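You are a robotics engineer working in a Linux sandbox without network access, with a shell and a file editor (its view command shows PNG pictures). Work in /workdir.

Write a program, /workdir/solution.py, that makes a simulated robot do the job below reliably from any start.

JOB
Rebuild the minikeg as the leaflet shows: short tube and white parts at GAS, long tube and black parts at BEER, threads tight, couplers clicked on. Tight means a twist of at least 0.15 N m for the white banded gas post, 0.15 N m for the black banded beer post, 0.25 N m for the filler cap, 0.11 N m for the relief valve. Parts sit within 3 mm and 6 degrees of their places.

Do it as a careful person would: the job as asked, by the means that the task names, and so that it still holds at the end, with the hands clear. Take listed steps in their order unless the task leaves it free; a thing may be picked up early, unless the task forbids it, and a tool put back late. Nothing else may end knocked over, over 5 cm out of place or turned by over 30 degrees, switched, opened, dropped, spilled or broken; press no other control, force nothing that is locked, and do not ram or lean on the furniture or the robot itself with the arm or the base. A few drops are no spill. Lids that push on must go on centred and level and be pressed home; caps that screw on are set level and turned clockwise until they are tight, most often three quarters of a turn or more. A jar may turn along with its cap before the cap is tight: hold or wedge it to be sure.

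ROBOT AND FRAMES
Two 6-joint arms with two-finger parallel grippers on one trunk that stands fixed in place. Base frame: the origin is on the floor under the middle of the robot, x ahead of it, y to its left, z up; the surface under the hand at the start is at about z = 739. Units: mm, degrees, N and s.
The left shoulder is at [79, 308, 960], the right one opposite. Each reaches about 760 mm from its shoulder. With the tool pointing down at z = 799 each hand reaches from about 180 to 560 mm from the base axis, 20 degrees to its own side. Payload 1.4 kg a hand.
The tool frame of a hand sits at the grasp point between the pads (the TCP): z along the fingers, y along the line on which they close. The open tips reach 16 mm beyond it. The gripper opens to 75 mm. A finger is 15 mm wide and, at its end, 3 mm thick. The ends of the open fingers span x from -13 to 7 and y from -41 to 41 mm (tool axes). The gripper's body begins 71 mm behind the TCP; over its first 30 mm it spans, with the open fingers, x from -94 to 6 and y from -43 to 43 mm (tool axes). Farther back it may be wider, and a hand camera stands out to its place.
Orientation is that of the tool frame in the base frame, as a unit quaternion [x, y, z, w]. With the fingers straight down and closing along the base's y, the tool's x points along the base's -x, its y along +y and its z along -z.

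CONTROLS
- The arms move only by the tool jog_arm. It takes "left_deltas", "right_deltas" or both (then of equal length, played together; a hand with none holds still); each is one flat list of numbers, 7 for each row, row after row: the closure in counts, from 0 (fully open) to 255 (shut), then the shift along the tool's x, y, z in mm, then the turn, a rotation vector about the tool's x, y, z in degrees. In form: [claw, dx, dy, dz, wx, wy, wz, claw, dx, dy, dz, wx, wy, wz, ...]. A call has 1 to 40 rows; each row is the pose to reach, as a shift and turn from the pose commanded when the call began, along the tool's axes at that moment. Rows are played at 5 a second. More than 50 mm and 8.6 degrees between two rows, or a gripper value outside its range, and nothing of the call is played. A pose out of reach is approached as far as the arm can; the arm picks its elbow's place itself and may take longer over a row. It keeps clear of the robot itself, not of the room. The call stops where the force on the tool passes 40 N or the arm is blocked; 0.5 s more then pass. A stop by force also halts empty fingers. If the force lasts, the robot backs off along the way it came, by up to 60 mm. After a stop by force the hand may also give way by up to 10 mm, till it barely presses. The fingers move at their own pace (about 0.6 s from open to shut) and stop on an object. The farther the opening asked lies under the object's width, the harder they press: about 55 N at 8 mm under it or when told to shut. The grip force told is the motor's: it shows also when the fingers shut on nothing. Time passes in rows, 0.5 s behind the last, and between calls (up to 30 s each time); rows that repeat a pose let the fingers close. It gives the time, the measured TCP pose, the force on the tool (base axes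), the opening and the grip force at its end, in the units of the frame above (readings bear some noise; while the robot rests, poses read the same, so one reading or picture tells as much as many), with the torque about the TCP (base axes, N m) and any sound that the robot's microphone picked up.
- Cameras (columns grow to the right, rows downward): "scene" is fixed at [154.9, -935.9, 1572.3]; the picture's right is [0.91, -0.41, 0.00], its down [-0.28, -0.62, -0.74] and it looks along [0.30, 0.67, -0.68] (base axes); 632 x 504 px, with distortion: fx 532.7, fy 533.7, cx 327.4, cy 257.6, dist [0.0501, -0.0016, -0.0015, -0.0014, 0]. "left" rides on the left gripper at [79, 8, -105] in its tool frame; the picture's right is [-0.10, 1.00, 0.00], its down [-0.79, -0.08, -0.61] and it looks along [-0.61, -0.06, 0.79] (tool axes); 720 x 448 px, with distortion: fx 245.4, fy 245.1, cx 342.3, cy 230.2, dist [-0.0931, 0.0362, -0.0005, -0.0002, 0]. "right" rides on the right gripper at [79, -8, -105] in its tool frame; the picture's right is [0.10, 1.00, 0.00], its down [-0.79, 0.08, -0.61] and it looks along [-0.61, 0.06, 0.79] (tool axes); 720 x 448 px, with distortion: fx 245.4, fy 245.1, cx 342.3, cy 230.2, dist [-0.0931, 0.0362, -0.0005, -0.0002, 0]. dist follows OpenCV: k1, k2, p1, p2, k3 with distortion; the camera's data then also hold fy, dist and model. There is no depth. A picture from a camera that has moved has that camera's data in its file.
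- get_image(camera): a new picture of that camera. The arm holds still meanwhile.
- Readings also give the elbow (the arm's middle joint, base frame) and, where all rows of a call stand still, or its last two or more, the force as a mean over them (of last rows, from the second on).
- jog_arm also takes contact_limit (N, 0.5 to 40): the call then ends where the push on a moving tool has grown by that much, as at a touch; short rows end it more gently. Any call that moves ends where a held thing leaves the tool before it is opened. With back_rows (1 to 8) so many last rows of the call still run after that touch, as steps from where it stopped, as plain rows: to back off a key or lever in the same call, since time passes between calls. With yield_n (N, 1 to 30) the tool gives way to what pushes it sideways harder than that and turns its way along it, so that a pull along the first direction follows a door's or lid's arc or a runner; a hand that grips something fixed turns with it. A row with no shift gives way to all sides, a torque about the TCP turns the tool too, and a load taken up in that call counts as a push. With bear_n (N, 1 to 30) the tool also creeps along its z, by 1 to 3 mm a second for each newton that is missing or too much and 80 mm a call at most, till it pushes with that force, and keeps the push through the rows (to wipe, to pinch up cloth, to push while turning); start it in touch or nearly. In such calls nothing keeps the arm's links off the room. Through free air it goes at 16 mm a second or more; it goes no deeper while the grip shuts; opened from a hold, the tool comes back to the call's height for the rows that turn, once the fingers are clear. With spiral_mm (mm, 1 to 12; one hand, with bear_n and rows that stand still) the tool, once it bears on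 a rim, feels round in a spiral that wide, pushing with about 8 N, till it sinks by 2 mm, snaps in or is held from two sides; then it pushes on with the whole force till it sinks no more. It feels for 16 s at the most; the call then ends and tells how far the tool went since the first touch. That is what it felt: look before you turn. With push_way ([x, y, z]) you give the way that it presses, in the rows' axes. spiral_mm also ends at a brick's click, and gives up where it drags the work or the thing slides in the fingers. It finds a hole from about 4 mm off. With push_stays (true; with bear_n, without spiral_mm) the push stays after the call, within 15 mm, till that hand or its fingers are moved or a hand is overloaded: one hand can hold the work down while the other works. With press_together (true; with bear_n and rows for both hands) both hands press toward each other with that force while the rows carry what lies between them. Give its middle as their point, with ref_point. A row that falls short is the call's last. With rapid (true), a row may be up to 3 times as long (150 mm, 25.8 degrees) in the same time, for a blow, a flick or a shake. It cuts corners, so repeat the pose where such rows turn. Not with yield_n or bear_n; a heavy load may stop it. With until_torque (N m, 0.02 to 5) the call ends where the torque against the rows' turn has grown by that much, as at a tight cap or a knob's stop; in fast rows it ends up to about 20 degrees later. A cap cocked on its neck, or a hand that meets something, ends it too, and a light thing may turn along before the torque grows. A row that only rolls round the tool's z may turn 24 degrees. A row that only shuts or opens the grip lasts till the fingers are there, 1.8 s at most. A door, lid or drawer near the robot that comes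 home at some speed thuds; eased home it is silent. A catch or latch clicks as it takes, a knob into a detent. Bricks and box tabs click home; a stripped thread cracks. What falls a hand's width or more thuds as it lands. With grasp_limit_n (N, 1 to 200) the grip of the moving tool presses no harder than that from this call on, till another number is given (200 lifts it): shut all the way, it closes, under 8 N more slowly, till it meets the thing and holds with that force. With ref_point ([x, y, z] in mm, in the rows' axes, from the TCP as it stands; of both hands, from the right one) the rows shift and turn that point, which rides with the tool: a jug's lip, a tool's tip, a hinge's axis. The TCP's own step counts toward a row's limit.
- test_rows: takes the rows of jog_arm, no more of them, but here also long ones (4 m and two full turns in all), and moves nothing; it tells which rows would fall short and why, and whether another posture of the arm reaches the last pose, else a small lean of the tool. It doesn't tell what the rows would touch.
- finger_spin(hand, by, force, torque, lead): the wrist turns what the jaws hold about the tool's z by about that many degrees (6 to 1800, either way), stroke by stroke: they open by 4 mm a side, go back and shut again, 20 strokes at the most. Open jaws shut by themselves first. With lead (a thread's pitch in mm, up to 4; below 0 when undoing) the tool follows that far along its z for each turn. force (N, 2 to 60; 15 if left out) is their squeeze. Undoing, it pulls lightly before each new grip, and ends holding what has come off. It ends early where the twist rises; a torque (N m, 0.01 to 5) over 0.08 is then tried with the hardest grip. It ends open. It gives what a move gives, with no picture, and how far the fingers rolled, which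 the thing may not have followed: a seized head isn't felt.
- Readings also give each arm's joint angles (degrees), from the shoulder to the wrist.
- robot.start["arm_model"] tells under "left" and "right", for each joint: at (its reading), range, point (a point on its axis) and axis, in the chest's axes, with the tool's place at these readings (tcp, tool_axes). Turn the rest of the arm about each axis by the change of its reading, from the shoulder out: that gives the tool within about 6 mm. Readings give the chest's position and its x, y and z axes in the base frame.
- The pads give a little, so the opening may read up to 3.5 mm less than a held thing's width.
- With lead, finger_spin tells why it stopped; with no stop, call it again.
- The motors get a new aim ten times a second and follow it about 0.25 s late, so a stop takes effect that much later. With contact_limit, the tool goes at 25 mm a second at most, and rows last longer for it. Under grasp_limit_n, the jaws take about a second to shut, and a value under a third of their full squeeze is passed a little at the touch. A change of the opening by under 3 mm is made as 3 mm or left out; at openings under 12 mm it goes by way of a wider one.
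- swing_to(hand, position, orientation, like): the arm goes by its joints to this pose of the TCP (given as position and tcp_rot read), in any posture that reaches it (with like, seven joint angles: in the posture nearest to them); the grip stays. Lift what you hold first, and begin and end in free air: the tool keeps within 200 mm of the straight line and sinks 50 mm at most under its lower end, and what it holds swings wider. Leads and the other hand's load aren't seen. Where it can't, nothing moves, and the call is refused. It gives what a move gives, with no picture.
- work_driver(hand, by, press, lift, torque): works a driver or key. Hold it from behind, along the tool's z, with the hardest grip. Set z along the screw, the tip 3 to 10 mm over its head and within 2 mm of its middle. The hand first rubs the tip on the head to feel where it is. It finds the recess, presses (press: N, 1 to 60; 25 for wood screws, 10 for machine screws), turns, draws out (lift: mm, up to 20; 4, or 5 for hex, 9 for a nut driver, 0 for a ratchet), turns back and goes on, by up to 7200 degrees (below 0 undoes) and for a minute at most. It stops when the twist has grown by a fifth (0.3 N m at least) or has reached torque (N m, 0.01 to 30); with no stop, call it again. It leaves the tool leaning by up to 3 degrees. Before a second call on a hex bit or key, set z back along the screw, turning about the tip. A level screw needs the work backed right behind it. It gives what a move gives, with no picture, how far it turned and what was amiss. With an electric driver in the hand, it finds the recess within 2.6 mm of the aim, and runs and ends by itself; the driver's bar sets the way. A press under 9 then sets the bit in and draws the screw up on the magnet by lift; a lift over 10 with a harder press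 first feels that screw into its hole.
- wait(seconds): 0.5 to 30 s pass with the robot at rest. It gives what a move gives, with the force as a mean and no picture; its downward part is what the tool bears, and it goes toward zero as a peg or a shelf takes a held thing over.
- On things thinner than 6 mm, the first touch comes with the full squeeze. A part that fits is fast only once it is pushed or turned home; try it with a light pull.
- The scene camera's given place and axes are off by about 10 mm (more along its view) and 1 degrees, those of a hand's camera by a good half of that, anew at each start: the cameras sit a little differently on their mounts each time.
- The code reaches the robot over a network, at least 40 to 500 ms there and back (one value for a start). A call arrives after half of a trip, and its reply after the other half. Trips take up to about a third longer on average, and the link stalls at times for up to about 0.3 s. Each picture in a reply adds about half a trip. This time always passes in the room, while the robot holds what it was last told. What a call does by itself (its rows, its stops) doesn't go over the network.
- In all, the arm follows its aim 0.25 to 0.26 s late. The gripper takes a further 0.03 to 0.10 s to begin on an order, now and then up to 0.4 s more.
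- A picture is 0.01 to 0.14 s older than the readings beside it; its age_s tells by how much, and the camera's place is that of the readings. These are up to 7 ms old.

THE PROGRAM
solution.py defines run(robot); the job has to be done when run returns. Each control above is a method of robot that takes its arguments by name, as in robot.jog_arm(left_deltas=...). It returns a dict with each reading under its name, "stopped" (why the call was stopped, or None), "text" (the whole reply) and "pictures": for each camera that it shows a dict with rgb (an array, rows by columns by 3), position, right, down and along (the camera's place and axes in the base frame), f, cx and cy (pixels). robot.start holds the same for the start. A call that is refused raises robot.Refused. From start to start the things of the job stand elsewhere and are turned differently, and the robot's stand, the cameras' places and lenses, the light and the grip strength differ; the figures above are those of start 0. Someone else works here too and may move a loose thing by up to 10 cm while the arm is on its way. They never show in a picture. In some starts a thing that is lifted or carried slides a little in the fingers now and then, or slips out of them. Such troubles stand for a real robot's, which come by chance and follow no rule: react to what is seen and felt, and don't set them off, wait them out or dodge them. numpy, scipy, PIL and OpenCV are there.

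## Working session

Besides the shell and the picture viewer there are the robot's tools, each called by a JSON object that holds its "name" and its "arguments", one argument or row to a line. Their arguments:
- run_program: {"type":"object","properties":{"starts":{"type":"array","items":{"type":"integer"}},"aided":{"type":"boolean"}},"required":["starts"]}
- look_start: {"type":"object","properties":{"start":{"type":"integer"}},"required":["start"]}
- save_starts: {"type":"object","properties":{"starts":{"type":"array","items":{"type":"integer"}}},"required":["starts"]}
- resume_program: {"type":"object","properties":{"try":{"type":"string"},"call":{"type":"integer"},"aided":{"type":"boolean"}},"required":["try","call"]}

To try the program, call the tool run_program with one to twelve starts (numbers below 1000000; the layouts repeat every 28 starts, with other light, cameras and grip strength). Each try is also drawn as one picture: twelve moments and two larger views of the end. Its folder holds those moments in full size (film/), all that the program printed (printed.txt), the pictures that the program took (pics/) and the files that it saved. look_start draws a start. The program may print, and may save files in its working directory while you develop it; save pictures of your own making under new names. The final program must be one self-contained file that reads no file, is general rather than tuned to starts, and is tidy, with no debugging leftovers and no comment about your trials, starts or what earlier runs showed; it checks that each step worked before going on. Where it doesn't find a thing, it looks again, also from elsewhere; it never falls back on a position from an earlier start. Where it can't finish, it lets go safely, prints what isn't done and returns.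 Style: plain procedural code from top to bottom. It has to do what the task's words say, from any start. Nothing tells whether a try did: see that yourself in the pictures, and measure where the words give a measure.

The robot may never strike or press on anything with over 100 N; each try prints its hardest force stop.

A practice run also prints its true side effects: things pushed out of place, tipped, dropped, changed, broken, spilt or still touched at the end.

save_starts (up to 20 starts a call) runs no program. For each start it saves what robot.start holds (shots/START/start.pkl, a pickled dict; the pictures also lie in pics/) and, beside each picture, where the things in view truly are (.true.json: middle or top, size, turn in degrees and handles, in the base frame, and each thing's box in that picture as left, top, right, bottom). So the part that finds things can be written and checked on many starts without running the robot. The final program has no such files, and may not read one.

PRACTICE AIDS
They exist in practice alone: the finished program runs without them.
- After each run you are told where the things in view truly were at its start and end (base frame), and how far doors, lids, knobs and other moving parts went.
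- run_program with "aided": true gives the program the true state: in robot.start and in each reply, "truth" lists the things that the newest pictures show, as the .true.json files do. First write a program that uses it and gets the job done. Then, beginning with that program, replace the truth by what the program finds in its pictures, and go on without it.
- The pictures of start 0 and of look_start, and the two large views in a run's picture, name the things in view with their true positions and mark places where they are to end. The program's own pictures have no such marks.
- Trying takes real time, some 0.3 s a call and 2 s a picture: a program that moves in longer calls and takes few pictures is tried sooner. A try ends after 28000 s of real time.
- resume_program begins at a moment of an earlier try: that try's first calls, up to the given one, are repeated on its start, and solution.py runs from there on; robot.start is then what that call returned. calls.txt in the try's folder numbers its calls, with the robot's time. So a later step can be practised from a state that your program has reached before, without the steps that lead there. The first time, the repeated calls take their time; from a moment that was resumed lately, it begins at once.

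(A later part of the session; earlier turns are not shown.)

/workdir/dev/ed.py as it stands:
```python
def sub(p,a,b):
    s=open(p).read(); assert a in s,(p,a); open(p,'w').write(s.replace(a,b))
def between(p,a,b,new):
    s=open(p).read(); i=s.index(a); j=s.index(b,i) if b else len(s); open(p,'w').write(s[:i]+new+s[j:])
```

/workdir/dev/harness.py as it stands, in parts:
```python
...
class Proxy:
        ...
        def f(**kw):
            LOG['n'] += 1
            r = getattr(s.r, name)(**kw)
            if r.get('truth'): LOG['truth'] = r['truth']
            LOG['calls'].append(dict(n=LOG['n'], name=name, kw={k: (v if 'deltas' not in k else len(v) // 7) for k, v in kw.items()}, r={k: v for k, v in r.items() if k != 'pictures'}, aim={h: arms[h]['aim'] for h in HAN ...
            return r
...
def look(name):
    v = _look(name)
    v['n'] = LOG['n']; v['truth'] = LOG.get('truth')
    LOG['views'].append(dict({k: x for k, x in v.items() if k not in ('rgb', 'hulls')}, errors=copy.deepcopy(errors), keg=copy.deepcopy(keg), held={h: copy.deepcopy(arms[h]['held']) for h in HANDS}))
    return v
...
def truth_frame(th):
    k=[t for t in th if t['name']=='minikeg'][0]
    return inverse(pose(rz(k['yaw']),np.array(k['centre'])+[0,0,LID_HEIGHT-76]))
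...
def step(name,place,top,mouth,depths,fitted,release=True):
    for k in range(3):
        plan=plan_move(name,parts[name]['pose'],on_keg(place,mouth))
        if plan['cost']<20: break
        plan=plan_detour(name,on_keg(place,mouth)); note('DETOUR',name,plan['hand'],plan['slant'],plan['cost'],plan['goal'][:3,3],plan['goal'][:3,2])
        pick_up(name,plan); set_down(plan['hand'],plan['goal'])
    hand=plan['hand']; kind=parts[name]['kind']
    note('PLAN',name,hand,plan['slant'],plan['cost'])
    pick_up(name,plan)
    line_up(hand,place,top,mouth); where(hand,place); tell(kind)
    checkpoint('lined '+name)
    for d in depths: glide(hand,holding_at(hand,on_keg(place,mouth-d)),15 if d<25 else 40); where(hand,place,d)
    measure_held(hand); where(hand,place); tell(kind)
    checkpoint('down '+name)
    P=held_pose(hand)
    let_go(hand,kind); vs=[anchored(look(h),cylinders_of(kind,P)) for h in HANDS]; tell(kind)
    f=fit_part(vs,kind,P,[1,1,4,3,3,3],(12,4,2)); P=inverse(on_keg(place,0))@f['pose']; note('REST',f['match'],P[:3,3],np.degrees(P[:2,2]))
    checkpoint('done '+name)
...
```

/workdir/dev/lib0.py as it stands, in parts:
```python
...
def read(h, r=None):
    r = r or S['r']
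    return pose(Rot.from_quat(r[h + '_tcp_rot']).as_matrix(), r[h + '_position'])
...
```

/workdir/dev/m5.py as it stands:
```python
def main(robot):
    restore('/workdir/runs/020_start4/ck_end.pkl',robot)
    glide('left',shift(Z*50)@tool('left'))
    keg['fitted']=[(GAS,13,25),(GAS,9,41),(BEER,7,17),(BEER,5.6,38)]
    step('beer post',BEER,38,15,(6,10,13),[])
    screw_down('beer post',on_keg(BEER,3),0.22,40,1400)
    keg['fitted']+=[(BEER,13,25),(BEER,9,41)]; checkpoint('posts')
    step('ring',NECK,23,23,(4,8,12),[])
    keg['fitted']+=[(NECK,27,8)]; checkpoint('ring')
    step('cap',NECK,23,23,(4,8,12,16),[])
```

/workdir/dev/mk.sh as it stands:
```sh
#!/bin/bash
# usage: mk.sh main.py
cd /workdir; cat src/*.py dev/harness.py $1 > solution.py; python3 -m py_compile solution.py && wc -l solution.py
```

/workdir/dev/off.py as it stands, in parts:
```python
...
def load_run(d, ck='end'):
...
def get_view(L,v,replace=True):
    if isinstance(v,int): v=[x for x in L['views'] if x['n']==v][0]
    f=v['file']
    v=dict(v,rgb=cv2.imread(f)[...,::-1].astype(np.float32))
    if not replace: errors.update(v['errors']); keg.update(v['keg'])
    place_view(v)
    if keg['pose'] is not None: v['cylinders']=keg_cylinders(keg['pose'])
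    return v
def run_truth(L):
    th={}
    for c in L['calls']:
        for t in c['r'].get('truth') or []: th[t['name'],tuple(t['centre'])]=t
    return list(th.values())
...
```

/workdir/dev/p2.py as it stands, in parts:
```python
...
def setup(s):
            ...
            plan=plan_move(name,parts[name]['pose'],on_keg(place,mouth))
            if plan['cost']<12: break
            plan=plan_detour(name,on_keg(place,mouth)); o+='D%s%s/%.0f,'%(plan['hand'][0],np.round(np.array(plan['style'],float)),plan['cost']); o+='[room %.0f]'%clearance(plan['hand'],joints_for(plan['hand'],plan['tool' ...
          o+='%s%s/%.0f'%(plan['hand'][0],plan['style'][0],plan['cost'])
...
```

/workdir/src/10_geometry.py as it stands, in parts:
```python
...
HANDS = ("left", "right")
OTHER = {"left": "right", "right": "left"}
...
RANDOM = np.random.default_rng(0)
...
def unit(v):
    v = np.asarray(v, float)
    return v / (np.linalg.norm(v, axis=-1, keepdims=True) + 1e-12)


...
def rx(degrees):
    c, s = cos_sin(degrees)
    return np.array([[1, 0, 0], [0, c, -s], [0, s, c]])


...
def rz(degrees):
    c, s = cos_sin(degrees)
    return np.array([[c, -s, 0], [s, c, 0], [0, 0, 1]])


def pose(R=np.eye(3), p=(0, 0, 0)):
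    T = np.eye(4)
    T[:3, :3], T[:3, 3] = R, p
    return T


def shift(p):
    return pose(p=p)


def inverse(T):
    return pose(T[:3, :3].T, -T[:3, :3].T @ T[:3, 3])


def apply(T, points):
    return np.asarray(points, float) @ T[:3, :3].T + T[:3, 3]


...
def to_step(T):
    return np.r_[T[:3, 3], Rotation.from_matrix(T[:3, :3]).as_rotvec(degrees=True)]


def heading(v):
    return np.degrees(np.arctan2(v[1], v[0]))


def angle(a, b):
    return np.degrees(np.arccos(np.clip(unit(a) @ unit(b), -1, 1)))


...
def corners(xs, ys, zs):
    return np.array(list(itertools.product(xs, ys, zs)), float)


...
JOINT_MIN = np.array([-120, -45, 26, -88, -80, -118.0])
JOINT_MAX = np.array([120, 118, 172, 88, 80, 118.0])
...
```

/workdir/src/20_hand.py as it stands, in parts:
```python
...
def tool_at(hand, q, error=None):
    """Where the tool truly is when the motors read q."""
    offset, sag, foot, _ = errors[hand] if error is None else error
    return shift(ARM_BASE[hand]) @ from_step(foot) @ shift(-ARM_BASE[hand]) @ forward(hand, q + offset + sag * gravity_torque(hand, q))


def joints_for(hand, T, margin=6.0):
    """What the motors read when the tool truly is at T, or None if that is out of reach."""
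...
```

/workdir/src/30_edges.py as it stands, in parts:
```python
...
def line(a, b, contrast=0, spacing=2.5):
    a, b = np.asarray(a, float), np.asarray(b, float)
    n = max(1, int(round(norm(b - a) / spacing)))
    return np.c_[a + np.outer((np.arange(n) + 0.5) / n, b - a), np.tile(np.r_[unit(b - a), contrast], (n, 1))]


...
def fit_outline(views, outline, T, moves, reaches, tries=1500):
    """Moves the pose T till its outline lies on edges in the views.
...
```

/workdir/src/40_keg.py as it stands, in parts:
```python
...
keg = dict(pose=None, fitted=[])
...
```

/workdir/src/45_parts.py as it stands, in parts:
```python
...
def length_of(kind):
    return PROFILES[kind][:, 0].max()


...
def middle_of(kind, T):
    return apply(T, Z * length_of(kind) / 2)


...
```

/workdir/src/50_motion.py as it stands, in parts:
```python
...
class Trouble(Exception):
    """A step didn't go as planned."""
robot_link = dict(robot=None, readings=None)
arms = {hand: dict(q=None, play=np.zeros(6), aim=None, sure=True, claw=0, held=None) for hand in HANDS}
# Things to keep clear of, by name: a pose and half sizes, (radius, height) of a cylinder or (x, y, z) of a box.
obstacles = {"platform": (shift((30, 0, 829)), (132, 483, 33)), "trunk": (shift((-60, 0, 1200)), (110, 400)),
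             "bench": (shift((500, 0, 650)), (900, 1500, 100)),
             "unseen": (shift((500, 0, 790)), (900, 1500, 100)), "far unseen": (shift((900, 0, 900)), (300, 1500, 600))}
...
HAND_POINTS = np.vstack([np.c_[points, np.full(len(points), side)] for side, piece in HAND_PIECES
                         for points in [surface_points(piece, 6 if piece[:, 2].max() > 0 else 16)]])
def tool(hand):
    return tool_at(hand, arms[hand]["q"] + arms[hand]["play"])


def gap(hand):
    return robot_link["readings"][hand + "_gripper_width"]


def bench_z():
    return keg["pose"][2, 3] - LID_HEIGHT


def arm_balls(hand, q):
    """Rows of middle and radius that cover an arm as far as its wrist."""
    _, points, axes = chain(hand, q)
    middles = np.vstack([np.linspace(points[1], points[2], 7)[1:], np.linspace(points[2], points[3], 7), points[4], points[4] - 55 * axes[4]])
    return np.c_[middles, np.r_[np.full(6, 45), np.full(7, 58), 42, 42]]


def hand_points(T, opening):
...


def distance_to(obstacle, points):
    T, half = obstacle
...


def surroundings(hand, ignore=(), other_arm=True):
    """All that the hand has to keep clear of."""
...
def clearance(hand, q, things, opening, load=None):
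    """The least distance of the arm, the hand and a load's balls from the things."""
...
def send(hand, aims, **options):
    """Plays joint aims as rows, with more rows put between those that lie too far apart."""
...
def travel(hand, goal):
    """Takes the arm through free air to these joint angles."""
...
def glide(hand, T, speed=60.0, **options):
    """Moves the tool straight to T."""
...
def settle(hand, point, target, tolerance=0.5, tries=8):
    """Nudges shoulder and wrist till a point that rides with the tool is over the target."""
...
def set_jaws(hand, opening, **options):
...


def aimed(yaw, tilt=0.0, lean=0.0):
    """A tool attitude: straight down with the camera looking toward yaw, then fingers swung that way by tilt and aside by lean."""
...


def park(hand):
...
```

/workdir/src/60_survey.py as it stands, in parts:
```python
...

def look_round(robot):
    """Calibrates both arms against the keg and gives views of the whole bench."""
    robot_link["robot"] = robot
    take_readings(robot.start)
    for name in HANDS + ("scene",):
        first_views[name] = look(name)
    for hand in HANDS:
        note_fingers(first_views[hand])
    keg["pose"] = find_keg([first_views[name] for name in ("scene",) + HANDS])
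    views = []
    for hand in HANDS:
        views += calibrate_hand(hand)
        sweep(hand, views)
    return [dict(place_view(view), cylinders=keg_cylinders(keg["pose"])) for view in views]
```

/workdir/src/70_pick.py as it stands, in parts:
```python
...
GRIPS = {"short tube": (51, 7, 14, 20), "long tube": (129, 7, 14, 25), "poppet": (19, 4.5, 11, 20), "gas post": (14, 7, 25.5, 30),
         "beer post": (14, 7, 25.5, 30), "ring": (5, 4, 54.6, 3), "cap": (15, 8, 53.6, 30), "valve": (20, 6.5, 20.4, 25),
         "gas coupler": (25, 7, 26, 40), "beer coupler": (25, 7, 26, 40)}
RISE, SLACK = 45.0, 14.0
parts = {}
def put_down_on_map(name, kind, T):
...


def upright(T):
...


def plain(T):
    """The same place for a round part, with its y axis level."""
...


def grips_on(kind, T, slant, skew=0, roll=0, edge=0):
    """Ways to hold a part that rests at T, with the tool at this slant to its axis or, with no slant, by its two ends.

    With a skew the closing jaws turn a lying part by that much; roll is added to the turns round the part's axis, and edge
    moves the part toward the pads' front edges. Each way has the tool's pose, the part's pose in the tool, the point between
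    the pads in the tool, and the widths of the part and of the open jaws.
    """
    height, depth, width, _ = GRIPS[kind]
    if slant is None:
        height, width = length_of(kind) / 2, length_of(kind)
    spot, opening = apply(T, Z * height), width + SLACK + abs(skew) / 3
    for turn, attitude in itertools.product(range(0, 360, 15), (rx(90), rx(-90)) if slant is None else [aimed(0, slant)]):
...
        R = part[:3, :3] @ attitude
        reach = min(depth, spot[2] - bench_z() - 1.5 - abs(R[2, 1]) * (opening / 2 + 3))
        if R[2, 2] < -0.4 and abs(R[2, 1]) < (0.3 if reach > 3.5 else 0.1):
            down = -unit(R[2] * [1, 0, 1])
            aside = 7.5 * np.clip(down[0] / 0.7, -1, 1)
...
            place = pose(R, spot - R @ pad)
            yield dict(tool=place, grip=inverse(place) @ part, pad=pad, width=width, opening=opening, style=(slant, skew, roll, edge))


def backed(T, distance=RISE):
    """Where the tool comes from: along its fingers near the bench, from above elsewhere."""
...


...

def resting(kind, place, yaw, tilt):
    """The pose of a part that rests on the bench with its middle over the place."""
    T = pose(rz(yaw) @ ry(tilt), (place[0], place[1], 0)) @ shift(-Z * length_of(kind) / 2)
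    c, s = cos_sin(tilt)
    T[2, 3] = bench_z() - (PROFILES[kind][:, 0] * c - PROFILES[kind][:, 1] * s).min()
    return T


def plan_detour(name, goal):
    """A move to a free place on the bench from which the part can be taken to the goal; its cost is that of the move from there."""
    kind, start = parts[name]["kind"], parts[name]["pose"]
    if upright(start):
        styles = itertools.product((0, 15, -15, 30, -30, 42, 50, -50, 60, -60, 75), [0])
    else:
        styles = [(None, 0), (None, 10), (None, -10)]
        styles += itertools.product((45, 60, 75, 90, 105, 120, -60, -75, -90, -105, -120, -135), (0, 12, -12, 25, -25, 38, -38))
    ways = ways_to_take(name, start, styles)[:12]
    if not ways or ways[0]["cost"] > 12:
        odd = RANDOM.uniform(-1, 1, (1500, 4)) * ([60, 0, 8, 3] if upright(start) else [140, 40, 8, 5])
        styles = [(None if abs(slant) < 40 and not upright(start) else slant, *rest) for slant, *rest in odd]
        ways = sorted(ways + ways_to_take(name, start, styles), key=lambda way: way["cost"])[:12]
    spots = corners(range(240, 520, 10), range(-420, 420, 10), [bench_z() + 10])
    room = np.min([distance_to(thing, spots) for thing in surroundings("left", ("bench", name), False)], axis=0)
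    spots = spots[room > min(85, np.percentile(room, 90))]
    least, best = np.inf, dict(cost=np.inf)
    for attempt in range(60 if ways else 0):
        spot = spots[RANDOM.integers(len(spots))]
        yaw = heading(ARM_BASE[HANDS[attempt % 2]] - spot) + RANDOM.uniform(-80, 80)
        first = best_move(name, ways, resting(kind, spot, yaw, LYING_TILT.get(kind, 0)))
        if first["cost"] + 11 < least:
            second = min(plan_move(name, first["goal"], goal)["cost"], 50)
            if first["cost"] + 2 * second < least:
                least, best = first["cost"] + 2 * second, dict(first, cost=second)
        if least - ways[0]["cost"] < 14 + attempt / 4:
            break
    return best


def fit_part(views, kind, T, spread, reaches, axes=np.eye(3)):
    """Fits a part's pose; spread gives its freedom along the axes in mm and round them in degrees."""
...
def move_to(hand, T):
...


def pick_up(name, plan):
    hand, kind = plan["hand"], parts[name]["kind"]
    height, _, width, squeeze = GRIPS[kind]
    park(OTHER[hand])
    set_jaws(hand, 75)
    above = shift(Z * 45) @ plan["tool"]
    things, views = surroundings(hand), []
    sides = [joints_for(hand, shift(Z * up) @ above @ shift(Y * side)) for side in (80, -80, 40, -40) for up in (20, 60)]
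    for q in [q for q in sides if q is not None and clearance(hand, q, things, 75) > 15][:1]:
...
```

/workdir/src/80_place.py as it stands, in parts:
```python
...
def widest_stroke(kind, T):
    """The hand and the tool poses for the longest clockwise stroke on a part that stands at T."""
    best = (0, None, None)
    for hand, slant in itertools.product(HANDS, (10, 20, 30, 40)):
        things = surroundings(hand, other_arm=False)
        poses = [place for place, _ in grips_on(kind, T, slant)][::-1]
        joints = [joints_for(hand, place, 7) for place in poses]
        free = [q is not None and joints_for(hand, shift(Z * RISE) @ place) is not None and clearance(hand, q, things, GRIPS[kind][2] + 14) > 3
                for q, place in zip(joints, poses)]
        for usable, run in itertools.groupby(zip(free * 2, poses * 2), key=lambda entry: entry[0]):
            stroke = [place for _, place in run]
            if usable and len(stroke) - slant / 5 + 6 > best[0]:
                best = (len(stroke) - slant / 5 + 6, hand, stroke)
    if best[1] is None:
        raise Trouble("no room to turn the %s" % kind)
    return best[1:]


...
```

```bash
cd /workdir; cat > dev/p4.py <<'E'
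__name__='x'; exec(open('/workdir/dev/p2.py').read())
def limit(hand,q,name,op):
    T=tool_at(hand,q); H=hand_points(T,op); A=arm_balls(hand,q)[3:]; out=[]
    th=[(n,o) for n,o in obstacles.items() if n not in('bench',name)]+[('keg',surroundings(hand,(),False)[-1])]
    for n,o in th:
        d=distance_to(o,H); out.append((round(d.min()),n,'hand%s'%HAND_POINTS[d.argmin(),:3].round()))
        d=distance_to(o,A[:,:3])-A[:,3]; out.append((round(d.min()),n,'ball%d'%(d.argmin()+3)))
    return sorted(out)[:3]
for a in sys.argv[1:]:
    s,name=a.split(':'); setup(int(s)); k=parts[name]['kind']; P=parts[name]['pose']; spot=apply(P,Z*GRIPS[k][0])
    for n in ('poppet','poppet2','short tube','long tube'): obstacles.pop(n,None)
    print(a,spot,'axis',heading(P[:3,2]))
    for hand in HANDS:
        things=surroundings(hand,('bench',name),False)
        for yaw in range(-180,180,10):
          res=[]
          for tilt,lean in itertools.product(range(-40,56,5),(-10,0,10)):
            R=aimed(yaw,tilt,lean); T=pose(R,spot-R@[-3,0,10]); q=joints_for(hand,T)
            if q is None or joints_for(hand,backed(T)) is None: continue
            ob=hand_points(T,40)[HAND_POINTS[:,2]<-30,2].min()-bench_z()
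            if ob<5: continue
            c=clearance(hand,q,things,40); res.append((round(c),yaw,tilt,lean,round(ob),q.round()))
          if res:
            r=max(res,key=lambda r:r[0])
            if r[0]>-8: print('  ',hand,*r,limit(hand,r[-1],name,40))
E
OMP_NUM_THREADS=1 python3 dev/p4.py "4:beer post" "10:beer post" | tr -s ' '
```

```text
4:beer post [180.89 12.22 755. ] axis -20.0
 left -2 -60 -25 10 23 [-61. 57. 80. 65. 11. -1.] [(-1, 'platform', 'hand[ 8. -27. -53.]'), (8, 'keg', 'hand[ 8. 27. -71.]'), (18, 'ring', 'hand[-94. 0. -53.]')]
 left 2 -50 -30 10 14 [-58. 60. 76. 69. 14. -7.] [(0, 'keg', 'hand[ 8. 43. -101.]'), (11, 'platform', 'hand[ 6. -12. -24.]'), (19, 'ring', 'hand[-94. 0. -53.]')]
 left 5 -40 -30 0 22 [-60. 60. 76. 70. 10. -17.] [(2, 'platform', 'hand[ 8. -27. -53.]'), (11, 'keg', 'hand[-47. 27. -64.]'), (15, 'ring', 'hand[-94. 0. -53.]')]
 left 1 -30 -25 -10 23 [-61. 57. 79. 67. 4. -28.] [(5, 'platform', 'hand[ 8. -27. -53.]'), (7, 'keg', 'hand[-60. 27. -64.]'), (18, 'ring', 'hand[-94. -27. -53.]')]
 right -7 -60 -20 10 29 [ 51. 33. 124. 23. -22. 109.] [(-8, 'keg', 'ball14'), (-6, 'platform', 'hand[ 8. -27. -53.]'), (9, 'keg', 'hand[ 8. 43. -101.]')]
 right 0 -50 -35 0 12 [ 45. 36. 130. 8. -35. 96.] [(2, 'keg', 'ball14'), (2, 'platform', 'hand[ 8. -27. -53.]'), (3, 'ring', 'hand[-94. 0. -53.]')]
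 right -5 -40 -30 -10 14 [ 47. 32. 135. 1. -30. 92.] [(-6, 'platform', 'hand[ 8. -27. -53.]'), (9, 'ring', 'hand[-94. 0. -53.]'), (10, 'keg', 'ball14')]
 right -3 -30 -25 -10 23 [ 49. 33. 128. 11. -26. 82.] [(-5, 'keg', 'ball14'), (0, 'platform', 'hand[ 8. -27. -53.]'), (9, 'keg', 'hand[-60. 27. -64.]')]
 right -7 110 50 -10 11 [ 50. 29. 137. -8. -48. -56.] [(-8, 'platform', 'hand[-70. 23. -54.]'), (1, 'ring', 'hand[ 89. -19. -102.]'), (10, 'keg', 'hand[-94. -27. -71.]')]
 right -3 120 50 -10 11 [ 50. 32. 128. 9. -50. -71.] [(-4, 'platform', 'hand[-70. 23. -54.]'), (0, 'keg', 'ball14'), (4, 'ring', 'hand[ 89. -19. -102.]')]
10:beer post [ 155.75 -135.89 754. ] axis 115.0
 left -1 -20 -25 10 23 [-65. 70. 53. 66. 25. -45.] [(-5, 'platform', 'hand[ 7. -19. -44.]'), (0, 'cap', 'hand[-94. 0. -53.]'), (7, 'keg', 'ball14')]
 left 1 -10 -25 10 23 [-64. 63. 66. 55. 26. -54.] [(0, 'platform', 'hand[ 6. 0. -30.]'), (4, 'keg', 'ball14'), (9, 'cap', 'hand[-94. 0. -53.]')]
 left 4 0 -25 10 23 [-63. 57. 77. 44. 27. -65.] [(4, 'platform', 'hand[ 6. -12. -24.]'), (6, 'keg', 'ball14'), (15, 'cap', 'hand[-94. -27. -53.]')]
 left 1 10 -25 0 30 [-64. 61. 70. 54. 24. -72.] [(-2, 'platform', 'hand[ 7. 19. -44.]'), (5, 'keg', 'ball14'), (12, 'cap', 'hand[-94. -27. -53.]')]
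 left -1 20 -25 -10 23 [-64. 66. 60. 64. 23. -79.] [(-1, 'platform', 'hand[ 7. 19. -44.]'), (1, 'keg', 'ball14'), (11, 'cap', 'hand[-63. -21. -48.]')]
 left -7 30 -25 -10 23 [-63. 60. 72. 54. 25. -89.] [(-5, 'platform', 'hand[ 8. 27. -53.]'), (-1, 'keg', 'ball14'), (24, 'cap', 'hand[-53. -19. -44.]')]
 right -6 -20 -20 10 29 [ 39. 29. 133. 34. -11. 55.] [(-3, 'keg', 'ball14'), (-3, 'platform', 'hand[ 7. -19. -44.]'), (17, 'cap', 'hand[-94. 0. -53.]')]
 right -2 -10 -20 10 29 [ 42. 31. 130. 37. -9. 48.] [(-2, 'platform', 'hand[ 6. 0. -30.]'), (6, 'keg', 'ball14'), (18, 'cap', 'hand[-94. 0. -53.]')]
 right 4 0 -25 10 23 [ 43. 36. 124. 43. -9. 39.] [(3, 'platform', 'hand[ 6. -12. -24.]'), (5, 'keg', 'ball14'), (12, 'cap', 'hand[-94. -27. -53.]')]
 right 0 10 -30 10 14 [ 46. 42. 117. 49. -8. 31.] [(-1, 'platform', 'hand[ 7. 19. -44.]'), (21, 'keg', 'ball14'), (22, 'cap', 'hand[-64. -20. -47.]')]
 right 2 20 -35 0 12 [ 43. 45. 115. 51. -13. 20.] [(2, 'platform', 'hand[ 7. 19. -44.]'), (3, 'keg', 'ball14'), (12, 'keg', 'hand[ -74. -30. -200.]')]
 right -2 30 -30 -10 14 [ 42. 40. 120. 45. -16. 11.] [(-3, 'keg', 'ball14'), (0, 'platform', 'hand[ 7. 19. -44.]'), (15, 'keg', 'hand[ -74. -30. -175.]')]
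```

```bash
cd /workdir; python3 - <<'E'
exec(open('dev/ed.py').read())
sub('src/50_motion.py','"platform": (shift((30, 0, 829)), (132, 483, 33))','"platform": (shift((30, 0, 830)), (130, 480, 30))')
between('src/70_pick.py','def grips_on(','def resting(','''def grips_on(kind, T, slant, skew=0, roll=0, edge=0, along=0, narrower=0):
    """Ways to hold a part that rests at T, with the tool at this slant to its axis; a lying part at no slant is taken by its ends.

    With a skew the closing jaws turn a lying part by that much. Roll is added to the turns round the part's axis, edge moves
    the part toward the pads' front edges, along moves the pads along the part, and narrower is taken off the jaws' opening.
    """
    height, depth, width, _ = GRIPS[kind]
    attitudes = [aimed(0, slant)]
    if abs(slant) < 30 and not upright(T):
        height, width, attitudes, along = length_of(kind) / 2, length_of(kind), [rx(90), rx(-90)], 0
    spot, opening = apply(T, Z * (height + along)), min(75, width + SLACK + abs(skew) / 3 - abs(narrower))
    cost = abs(slant) / 25 * upright(T) + 5 * (len(attitudes) - 1) + (skew / 15) ** 2 + (abs(edge) + abs(along) + abs(narrower)) / 4
    for turn, attitude in itertools.product(range(0, 360, 15), attitudes):
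        part = shift(spot) @ pose(rz(skew)) @ shift(-spot) @ plain(T) @ pose(rz(turn + roll))
        R = part[:3, :3] @ attitude
        reach = min(depth, spot[2] - bench_z() - 1.5 - abs(R[2, 1]) * (opening / 2 + 3))
        if R[2, 2] < -0.4 and abs(R[2, 1]) < (0.3 if reach > 3.5 else 0.1):
            down = -unit(R[2] * [1, 0, 1])
            aside = 7.5 * np.clip(down[0] / 0.7, -1, 1)
            pad = np.array([aside + edge - 3.3, 0, 16.3]) - (max(reach, 3.5) - (7.5 - abs(aside)) * abs(down[0])) * down
            place = pose(R, spot - R @ pad)
            yield dict(tool=place, grip=inverse(place) @ part, pad=pad, width=width, opening=opening, cost=cost)


def backed(T, distance=RISE):
    """Where the tool comes from: along its fingers near the bench, from above elsewhere."""
    return T @ shift(-Z * distance) if T[2, 3] < bench_z() + 90 else shift(Z * distance) @ T


def handiest(hand, poses, name, opening, bound=np.inf):
    """Of these tool poses the one that suits best for work and for the way there: its awkwardness and its index."""
    reachable, best = [], (bound, None)
    for index, T in enumerate(poses):
        q = joints_for(hand, T)
        above = None if q is None else joints_for(hand, backed(T))
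        if above is not None:
            slack = np.minimum(np.minimum(q, above) - JOINT_MIN, JOINT_MAX - np.maximum(q, above))
            over_bench = hand_points(T, opening)[HAND_POINTS[:, 2] < -30, 2].min() - bench_z()
            if over_bench > 6:
                reachable.append((15 / over_bench + (8 / slack).sum() + 4 * abs(T[2, 1]), index, q, above))
    things = surroundings(hand, ("bench", name), False) if reachable else []
    for strain, index, q, above in sorted(reachable):
        if strain + 0.3 < best[0]:
            room = min(clearance(hand, posture, things, opening) for posture in (q, (q + above) / 2, above))
            cost = strain + (12 / room if room > 2 else 12 - 3 * room)
            if room > -10 and cost < best[0]:
                best = (cost, index)
    return best


def holds_at(goal, grip):
    """Tool poses that hold a part at the goal."""
    poses = [plain(goal) @ pose(rz(turn)) @ inverse(grip) for turn in range(0, 360, 15)]
    return [T for T in poses if T[2, 2] < 0.2 and abs(T[2, 1]) < 0.2]


def ways_to_take(name, T, styles):
    """For each hand and style of grip, the handiest way to take the part from T; the best come first."""
    ways = []
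    for style in styles:
        holds = list(grips_on(parts[name]["kind"], T, *style))
        for hand in HANDS if holds else ():
            cost, index = handiest(hand, [hold["tool"] for hold in holds], name, holds[0]["opening"])
            if index is not None:
                ways.append(dict(holds[index], cost=cost + holds[index]["cost"], hand=hand, style=style))
    return sorted(ways, key=lambda way: way["cost"])


def best_move(name, ways, goal):
    """Of these ways to take a part the best for bringing it to the goal; the cost is infinite if none will do."""
    best = dict(cost=np.inf)
    for way in ways:
        cost = way["cost"] + angle(way["grip"][:3, 2], -Z) / 25 * upright(goal)
        if cost + 1.5 < best["cost"]:
            putting, index = handiest(way["hand"], holds_at(goal, way["grip"]), name, way["opening"], best["cost"] - cost)
            if index is not None:
                best = dict(way, cost=cost + putting, goal=goal)
    return best


def plan_move(name, start, goal):
    """The best hand and grip to take a part from start to its place on the keg."""
    if upright(start):
        styles = itertools.product((0, 15, -15, 30, -30, 42, -42, 50, -50, 60, 75), [0])
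    else:
        styles = itertools.product((-42, -50, 60, -60, 75, -75, 90), (0, 12, -12))
    return best_move(name, ways_to_take(name, start, styles), goal)


def any_ways_to_take(name):
    """Ways to take a part however it may then sit in the hand, bred from random ones."""
    T, ways = parts[name]["pose"], []
    limits = np.array([70, 0, 8, 3, 0, 6] if upright(T) else [140, 40, 8, 5, 6, 8])
    for generation in range(12):
        styles = RANDOM.uniform(-1, 1, (120, 6)) * limits * [1, *[min(1, (generation + 1) / 3)] * 5]
        for k, way in enumerate(ways[:8] * 10):
            styles[k] = np.clip(way["style"] + RANDOM.normal(0, [5, 4, 3, 1.5, 2, 2]), -limits, limits)
        ways = sorted(ways + ways_to_take(name, T, styles), key=lambda way: way["cost"])[:12]
        if ways and ways[0]["cost"] < 6 + generation:
            break
    return [way for way in ways if way["cost"] < 28]


''')
between('src/70_pick.py','''    kind, start = parts[name]["kind"], parts[name]["pose"]
    if upright(start):''','    spots = corners(','''    kind, ways = parts[name]["kind"], any_ways_to_take(name)
''')
sub('dev/p2.py',"o+='[room %.0f]'%clearance(","o+='[room %.1f]'%clearance(")
E
export OMP_NUM_THREADS=1; python3 dev/p2.py "4,23,4,4,14,15,3" > tmp/o1 & python3 dev/p2.py "10,10,23,10,7,9" > tmp/o2; wait; cat tmp/o1 tmp/o2 | tr -s ' '
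```

```text
4 11s l30/5 l15/4 l15/6 l30/5 Dl[-98. -11. 1. 1. 2. 0.]/7,[room 5.5]r-50/7 Dr[68. -9. 1. 3. 4. 5.]/6,[room 6.6]l-42/6 r-15/6 r0/4 l75/9 r75/8 r-42/8
23 3s r30/5 Dl[55. -0. 0. -0. -0. 0.]/5,[room 60.0]l75/5 r0/4 r30/5 Dr[134. -2. 2. 0. -2. -0.]/7,[room 12.2]l60/7 r75/7 r15/5 r15/5 r90/11 r90/12 r-50/6
4 11s l30/5 l15/4 l15/6 l30/5 Dl[-109. -1. -1. -1. 1. -0.]/6,[room 11.7]r-42/6 Dl[ 66. -18. 1. 4. 1. 0.]/6,[room 4.2]l-42/6 r-15/6 r0/4 l75/9 r75/8 r-42/8
4 12s l30/5 l15/4 l15/6 l30/5 Dl[23. -2. -2. -0. -2. -0.]/6,[room 7.7]r-50/6 Dr[ 65. -10. 1. 1. 1. 1.]/6,[room 3.5]l-42/6 r-15/6 r0/4 l75/9 r75/8 r-42/8
14 4s r42/6 l30/5 l30/5 l15/5 r-50/8 l-50/7 r30/6 l30/6 Dr[117. 11. -2. -1. -1. -1.]/7,[room 13.4]l-42/7 r-50/6 r-50/6
15 6s l30/5 l50/6 r30/5 r15/5 r-42/6 Dl[106. 3. 2. 0. 0. -1.]/6,[room 33.7]r-50/6 r30/6 r30/5 Dl[-73. 14. 1. 3. -5. -3.]/7,[room 6.2]l75/7 r-50/6 r75/7
3 6s l30/5 l30/5 l30/6 l0/4 l60/9 l75/8 r0/3 r0/3 Dl[-109. -5. -1. 1. 0. 1.]/8,[room 25.9]r-42/8 r-50/7 r-50/6
10 31s r30/5 l42/5 r15/5 r-30/7 l75/7 Dl[ 14. -25. 8. 5. 3. 0.]/6,[room 6.3]l-50/6 r-15/5 r0/4 r-42/10 r75/9 r-50/6
10 33s r30/5 l42/5 r15/5 r-30/7 l75/7 Dl[ 18. -24. -6. 5. -2. 0.]/6,[room 5.4]l-50/6 r-15/5 r0/4 r-42/10 r75/9 r-50/6
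23 4s r30/5 Dl[54. -0. -3. 0. 0. 1.]/6,[room 60.0]l75/6 r0/4 r30/5 Dr[134. 1. -1. 1. 1. 2.]/6,[room 8.3]l60/6 r75/7 r15/5 r15/5 r90/11 r90/12 r-50/6
10 33s r30/5 l42/5 r15/5 r-30/7 l75/7 Dl[-14. -21. -6. 5. -6. 0.]/6,[room 5.0]l-50/6 r-15/5 r0/4 r-42/10 r75/9 r-50/6
7 4s l30/5 l30/5 r-30/8 r0/4 l60/7 Dl[129. 2. 1. 0. 1. -0.]/7,[room 15.4]l75/7 r0/4 r0/3 l75/10 r-75/10 r-75/8
9 7s l50/7 l30/5 l30/6 l30/6 Dr[-97. -11. -1. 1. 0. 0.]/6,[room 15.6]r-50/6 l75/7 r0/4 r15/5 Dl[-107. -7. 2. 2. -1. 0.]/7,[room 32.2]l-42/7 Dr[-96. -13. -2. -0. 2. 2.]/6,[room 8.3]r-50/6 r-50/6
```

```bash
cd /workdir; python3 - <<'E'
exec(open('dev/ed.py').read())
between('src/70_pick.py','def pick_up(',None,'''def rest_poses(kind, T):
    """The poses that a part may have settled into about T."""
    if upright(T) or "post" not in kind:
        return [T]
    return [resting(kind, middle_of(kind, T), heading(T[:3, 2]), tilt) for tilt in (90, 100)]


def close_views(hand, above, opening):
    """Two views of the place under this tool pose, where the hand ends."""
    things, views = surroundings(hand), []
    sides = [joints_for(hand, shift(Z * up) @ above @ shift(Y * side)) for side in (80, -80, 45, -45) for up in (20, 60, 100)]
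    set_jaws(hand, 75)
    for q in [q for q in sides if q is not None and clearance(hand, q, things, 75) > 15][:1]:
        travel(hand, q)
        views.append(look(hand))
    set_jaws(hand, np.clip(75 + 2 * (clearance(hand, joints_for(hand, above, 0), things, 75) - 8), opening, 75))
    move_to(hand, above)
    return views + [look(hand)]


def pick_up(name, plan):
    hand, kind = plan["hand"], parts[name]["kind"]
    park(OTHER[hand])
    views = close_views(hand, backed(plan["tool"]), plan["opening"])
    fits = [fit_part(views, kind, T, [3, 3, 2, 1, 1, 4], (12, 4, 2)) for T in rest_poses(kind, parts[name]["pose"]) * 2]
    fit = max(fits, key=lambda fit: fit["match"])
    note("pick fit", name, fit["match"], fit["points"], fit["moved"], np.array([f["match"] for f in fits]))
    put_down_on_map(name, kind, fit["pose"])
    hold = max(grips_on(kind, fit["pose"], *plan["style"]), key=lambda hold: np.trace(hold["tool"][:3, :3].T @ plan["tool"][:3, :3]))
    T = hold["tool"]
    set_jaws(hand, hold["opening"])
    glide(hand, backed(T, 25))
    glide(hand, T, 25)
    settle(hand, hold["pad"], apply(T, hold["pad"]), 1.0, 4)
    note("at grasp", to_step(inverse(T) @ tool(hand)))
    set_jaws(hand, 0, grasp_limit_n=GRIPS[kind][3])
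    note("width", gap(hand), robot_link["readings"][hand + "_grip_force"])
    slip = inverse(tool(hand)) @ T
    arms[hand]["held"] = dict(hold, name=name, kind=kind, grip=shift(-Y * apply(slip, hold["pad"])) @ slip @ hold["grip"])
    del obstacles[name]
    reply = glide(hand, backed(T), 50)
    note("lifted", gap(hand), reply["stopped"])


def let_go(hand):
    """Slackens the grip so that the part can seat itself, opens and backs off."""
    send(hand, [arms[hand]["aim"]], grasp_limit_n=2)
    set_jaws(hand, arms[hand]["held"]["width"] + SLACK)
    arms[hand]["held"] = None
    glide(hand, backed(tool(hand)))


def hold_for(hand, goal):
    held = arms[hand]["held"]
    poses = holds_at(goal, held["grip"])
    index = handiest(hand, poses, held["name"], held["width"] + SLACK, 15)[1]
    if index is None:
        raise Trouble("the %s can't be brought to its place in this grip" % held["name"])
    return poses[index]


def set_down(hand, goal):
    held = arms[hand]["held"]
    T = hold_for(hand, goal)
    move_to(hand, backed(T))
    glide(hand, shift(Z * 5) @ T)
    glide(hand, shift(-Z * 1.5) @ T, 15)
    put_down_on_map(held["name"], held["kind"], goal)
    let_go(hand)
''')
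sub('src/80_place.py','[place for place, _ in grips_on(kind, T, slant)][::-1]','[hold["tool"] for hold in grips_on(kind, T, slant)][::-1]')
sub('dev/harness.py',"plan['slant']","np.array(plan['style'])")
sub('dev/harness.py',"plan['cost']<20","plan['cost']<12")
sub('dev/harness.py',"let_go(hand,kind)","let_go(hand)")
sub('src/60_survey.py','def look_round(robot):','''def fit_platform(views):
    """Finds the front edges of the slab that the arms stand on."""
    T, half = obstacles["platform"]
    rows = np.vstack([line((half[0], -420, z), (half[0], 420, z), 0, 12) for z in (-half[2], half[2])])
    fit = fit_outline(views, lambda eye: rows, T, np.diag([7, 0, 2, 0, 0, 0.9]), (16, 6, 3))
    note("platform", fit["match"], fit["points"], to_step(inverse(T) @ fit["pose"]))
    obstacles["platform"] = (fit["pose"], half)


def look_round(robot):''')
E
cat > dev/r2.py <<'E'
exec(open('/workdir/dev/off.py').read())
note=print; P0=obstacles['platform']
for s in range(1,13):
    L=load_run('012_start%d'%s); th=run_truth(L); F=truth_frame(th); obstacles['platform']=P0
    fit_platform([get_view(L,v) for v in L['views'] if v['name']!='scene'])
    print('          truth',to_step(inverse(P0[0])@F@P0[0]))
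E
OMP_NUM_THREADS=1 python3 dev/r2.py
```

```text
platform 0.45169469807006957 640 [-1.61  0.    0.13  0.    0.    0.55]
          truth [-9.45 -3.93  0.09  0.    0.    0.89]
platform 0.4400574504615522 759 [ 4.77  0.   -2.47  0.    0.   -0.98]
          truth [ 1.44 -0.82  0.05  0.    0.   -0.95]
platform 0.30074981582517335 903 [ 5.2   0.   -6.97  0.    0.    0.28]
          truth [ 7.89  1.94 -0.44  0.    0.    0.78]
platform 0.44259298249954115 1242 [-0.2   0.   -0.79  0.    0.    0.84]
          truth [-2.86 -0.92  1.4   0.    0.    1.  ]
platform 0.43486789475291626 1220 [-3.53  0.   -4.95  0.    0.   -1.11]
          truth [-4.76  1.9   2.07  0.    0.   -0.92]
platform 0.3884558069384162 938 [-8.26  0.   -1.79  0.    0.    0.17]
          truth [-13.82  -2.81   0.6    0.     0.     0.71]
platform 0.27912432859486314 1027 [10.44  0.   -4.55  0.    0.   -0.33]
          truth [11.21  2.49  0.77  0.    0.   -1.42]
platform 0.3524194250658793 1245 [3.24 0.   0.64 0.   0.   1.32]
          truth [-1.85  3.06  3.21  0.    0.    1.04]
platform 0.44120295023863465 817 [-5.82  0.   -1.48  0.    0.   -0.84]
          truth [-9.78 -2.85  2.02  0.    0.   -0.51]
platform 0.40461391050871104 867 [ 2.54  0.   -1.06  0.    0.    0.44]
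          truth [-0.6  -1.29  1.7   0.    0.    0.85]
platform 0.38132665984490755 755 [-8.99  0.    5.03  0.    0.    1.29]
          truth [-16.28  -2.97   4.88   0.     0.     1.58]
platform 0.41813960016975543 1164 [-5.86  0.   -4.12  0.    0.   -1.2 ]
          truth [-8.71  0.67 -0.25  0.    0.   -0.77]
```

```bash
cd /workdir; sed -i "s|^    glide('left',shift(Z\*50)@tool('left'))|&; obstacles['platform']=(shift((29.8,0,829.2))@pose(rz(0.84)),(130,480,30))|" dev/m5.py; dev/mk.sh dev/m5.py
```

```text
1487 solution.py
```

{"name": "resume_program", "arguments": {
  "try": "runs/020_start4",
  "call": 399,
  "aided": true
}}

```text
start 4: the program ran to its end; ended at 948 s after 162 calls; force stops 0; side effects: kh cap is still touched; picture: runs/022_start4/film.png
truly, at the start (base frame, mm): minikeg middle [319.0, 79.0, 818.0], turned -178.0 degrees; short gas tube middle [587.0, 134.0, 768.0], turned 70.0 degrees; poppet valve middle [546.0, 57.0, 756.0], turned -76.0 degrees; long beer tube middle [473.0, 363.0, 813.0], turned -69.0 degrees; poppet valve middle [576.0, 70.0, 756.0], turned 87.0 degrees; sealing ring middle [255.0, -87.0, 746.0], turned 152.0 degrees; white banded gas post middle [447.0, 153.0, 755.0], turned -133.0 degrees; gas coupler middle [435.0, -174.0, 756.0], turned -6.0 degrees; black banded beer post middle [187.0, 10.0, 755.0], turned -20.0 degrees; beer coupler middle [371.0, -296.0, 756.0], turned -163.0 degrees; filler cap middle [348.0, -189.0, 756.0], turned -153.0 degrees; relief valve middle [300.0, -77.0, 753.0], turned -157.0 degrees; parts block middle [366.0, 288.0, 751.0], turned -89.0 degrees; tube rack middle [484.0, 333.0, 760.0], turned -69.0 degrees
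truly, at the end (base frame, mm): minikeg middle [320.0, 79.0, 818.0], turned -178.0 degrees; long beer tube middle [271.0, 105.0, 823.0], turned -116.0 degrees; poppet valve middle [256.0, 88.0, 878.0], turned 18.0 degrees; sealing ring middle [333.0, 43.0, 891.0], turned -48.0 degrees; white banded gas post middle [367.0, 109.0, 893.0], turned -11.0 degrees; black banded beer post middle [145.0, 60.0, 755.0], turned -19.0 degrees; filler cap middle [334.0, 43.0, 912.0], turned -109.0 degrees; relief valve middle [300.0, -77.0, 753.0], turned -157.0 degrees; parts block middle [366.0, 288.0, 751.0], turned -89.0 degrees; tube rack middle [484.0, 333.0, 760.0], turned -69.0 degrees
cpu 52 real 455 calls 561
```

```bash
cd /workdir; grep -v anchor runs/022_start4/notes.txt | tr -s ' '
```

```text
 400 673.6 DETOUR beer post left [ 62.36 -16.13 3.71 -0.01 1.3 6.41] 6.00 [529.37 -43.29 756.33] [-0.94 -0.33 0. ]
 404 685.9 pick fit beer post 0.20 209 [-1.43 0.39 0.01 0.22 0.63 0.92] [0.2 0.15 0.18 0.14]
 411 693.9 at grasp [ -2.38 -0.55 -13.88 0.12 0.94 -0.52]
 412 696.4 width 0.00 46.00
 413 698.4 lifted 0.00 None
 419 711.7 PLAN beer post left [-42 0] 6.00
 425 719.7 pick fit beer post 0.10 497 [ 0.07 -1.57 1.44 -0.05 0.17 -0.12] [0.09 0.1 0.09 0.09]
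 429 728.1 at grasp [ 0.14 -0.44 -0.06 0.11 -0.12 0.49]
 430 730.4 width 0.00 32.20
 431 732.7 lifted 0.00 None
 436 743.5 held fit 0.34 383 [ -3.97 0.32 -0.22 0.04 -13.93 -0.01] [0.32 0.32 0.31 0.25 0.34 0.27]
 446 756.8 settle 1.07
 448 756.8 held fit 0.32 304 [-3.31 -2.92 -1.77 -1.21 2.35 -1.82] [0.32 0.31 0.28 0.29 0.27 0.27]
 456 766.0 settle 0.56
 456 766.0 tip [-0.38 0.42 20.63] axis [-5.9 -1.2] F [-0.6, 0.1, 5.5] w 0.00 None ["left joints allow a turn about the tool's z of: [190.0, -50.0]"]
 456 766.0 CHECKPOINT lined beer post
 457 768.1 6 tip [-0.18 3.25 21.81] axis [-1.32 -1.99] F [4.2, 2.9, 4.2] w 0.00 None ["left joints allow a turn about the tool's z of: [190.0, -50.0]"]
 458 770.6 10 tip [-1.45 6.3 20.68] axis [-1.57 -3.13] F [1.6, 1.6, 9.0] w 0.00 None ["left joints allow a turn about the tool's z of: [190.0, -50.0]"]
 459 773.1 13 tip [-2.15 6.25 19.93] axis [-0.71 -3.2 ] F [2.0, 0.7, 11.4] w 0.00 None ["left joints allow a turn about the tool's z of: [190.0, -50.0]"]
 461 773.1 held fit 0.36 275 [-1.95 1.5 -2.57 0. -1.05 0.08] [0.36 0.34 0.3 0.29 0.3 0.28]
 461 773.1 tip [-2.73 2.27 19.59] axis [-0.13 -2.32] F [2.0, 0.7, 11.4] w 0.00 None ["left joints allow a turn about the tool's z of: [190.0, -50.0]"]
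 461 773.1 CHECKPOINT down beer post
 466 777.9 REST 0.33 [-4.49 1.29 19.35] [ 6.83 -1.95]
 466 777.9 CHECKPOINT done beer post
 466 777.9 stroke left 15 10.00
 475 795.6 turned 49.07 15.90 15.50 [ 1.64 0.7 -3.74] [0.6, 1.5, 0.5] [0.01, -0.11, -0.08] stopped in row 9 (left hand): the torque grew by the amount asked; the commanded pose is now the measured one ["left joints allow a turn about the tool's z of: [190.0, -60.0]"]
 478 799.1 CHECKPOINT posts
 478 799.1 PLAN ring right [-15 0] 6.11
 485 809.1 pick fit ring 0.80 394 [ 0.04 -0.35 0.76 1.61 -1.29 0. ] [0.8 0.8]
 491 817.6 at grasp [ 0.11 -0.49 2.22 -0.3 0.43 -0.08]
 492 820.1 width 37.00 2.40
 493 822.4 lifted 34.00 None
 498 850.1 held fit 0.38 169 [ 1.17 -0.09 4.03 -1.98 -24.12 -0.97] [0.29 0.34 0.34 0.37 0.38 0.35]
 500 853.8 settle 0.80
 502 853.8 held fit 0.44 118 [-4.02 1.38 -5.52 0.93 -5.27 0.7 ] [0.38 0.42 0.44 0.39 0.39 0.36]
 506 858.7 settle 0.29
 506 858.7 tip [ 0.2 -0.2 26.96] axis [-0.94 1.41] F [1.4, -1.8, 0.8] w 34.00 None ["right joints allow a turn about the tool's z of: [10.0, -20.0]"]
 506 858.7 TRUTH sealing ring [-9.7 37.36 29. ] tilt 15 yaw -50.00
 506 858.7 CHECKPOINT lined ring
 507 861.1 4 tip [-0.96 -0.01 22.18] axis [ 0.9 -0.1] F [-0.6, -1.1, 2.5] w 30.70 None ["right joints allow a turn about the tool's z of: [0.0, -20.0]"]
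 508 862.8 8 tip [-1.5 0.5 20.65] axis [ 0.88 -0.1 ] F [-0.1, -0.2, 2.4] w 30.70 None ["right joints allow a turn about the tool's z of: [10.0, -20.0]"]
 509 864.6 12 tip [-1.55 0.51 20.09] axis [ 0.96 -0.01] F [-1.3, -1.9, 4.4] w 30.70 None ["right joints allow a turn about the tool's z of: [10.0, -20.0]"]
 511 864.6 held fit 0.38 111 [-0.94 -0.13 -4.7 0.7 0.78 0.69] [0.38 0.35 0.39 0.36 0.35 0.32]
 511 864.6 tip [ 1.92 -1.02 22.62] axis [2. 0.69] F [-1.3, -1.9, 4.4] w 30.70 None ["right joints allow a turn about the tool's z of: [10.0, -20.0]"]
 511 864.6 TRUTH sealing ring [-9.74 36.36 24. ] tilt 5 yaw -43.00
 511 864.6 CHECKPOINT down ring
 516 869.8 TRUTH sealing ring [-7.74 36.29 16. ] tilt 35 yaw -49.00
 516 869.8 REST 0.37 [-0.41 -1.75 26.28] [-2.91 0.42]
 516 869.8 CHECKPOINT done ring
 516 869.8 CHECKPOINT ring
 516 869.8 PLAN cap right [15 0] 4.47
 523 880.5 pick fit cap 0.60 444 [ 0.37 -0.01 -0.45 -0.18 -1.02 0. ] [0.6 0.59]
 526 885.9 at grasp [-0.28 0.55 0.9 -0.01 0.49 -0.1 ]
 527 887.4 width 53.30 28.50
 528 889.7 lifted 53.30 None
 533 914.4 held fit 0.56 317 [ 1.31 0.7 -2.54 -0.77 0.35 0.21] [0.56 0.56 0.55 0.47 0.42 0.42]
 540 923.1 settle 0.69
 542 923.1 held fit 0.58 307 [-0.1 -0.17 -1.06 0.08 -0.87 -0.01] [0.58 0.57 0.57 0.55 0.41 0.4 ]
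 550 932.5 settle 0.73
 550 932.5 tip [-0.69 -0.24 29.83] axis [-0.03 -0.01] F [-5.1, -7.0, 9.1] w 53.30 None ["right joints allow a turn about the tool's z of: [120.0, -110.0]"]
 550 932.5 TRUTH filler cap [-2.78 35.12 31. ] tilt 1 yaw -113.00
 550 932.5 CHECKPOINT lined cap
 551 934.6 4 tip [-1.37 0.26 29.93] axis [0.7 0.55] F [2.3, 2.3, 8.1] w 53.30 None ["right joints allow a turn about the tool's z of: [120.0, -110.0]"]
 552 936.9 8 tip [-1.45 0.06 29.45] axis [0.8 0.7] F [1.9, 2.3, 10.8] w 53.30 None ["right joints allow a turn about the tool's z of: [120.0, -110.0]"]
 553 939.4 12 tip [-1.65 -0.04 28.97] axis [1.12 0.99] F [-1.3, -2.9, 11.7] w 53.30 None ["right joints allow a turn about the tool's z of: [120.0, -110.0]"]
 554 942.1 16 tip [-2.02 -0.55 27.88] axis [1.4 1.25] F [-3.7, -6.2, 14.2] w 53.30 None ["right joints allow a turn about the tool's z of: [120.0, -110.0]"]
 556 942.1 held fit 0.59 296 [-1.01 -1.91 -1.52 0.54 0.96 -0.15] [0.59 0.58 0.43 0.44 0.4 0.36]
 556 942.1 tip [-3.87 0.41 29.65] axis [1.34 0.14] F [-3.7, -6.2, 14.2] w 53.30 None ["right joints allow a turn about the tool's z of: [120.0, -110.0]"]
 556 942.1 TRUTH filler cap [-3.74 36.15 31. ] tilt 1 yaw -114.00
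 556 942.1 CHECKPOINT down cap
 561 947.2 TRUTH filler cap [-12.74 36.47 27. ] tilt 34 yaw -109.00
 561 947.2 REST 0.35 [-4.68 0.45 26.14] [ 1.5 -1.99]
 561 947.2 CHECKPOINT done cap
 561 947.2 CHECKPOINT end
```

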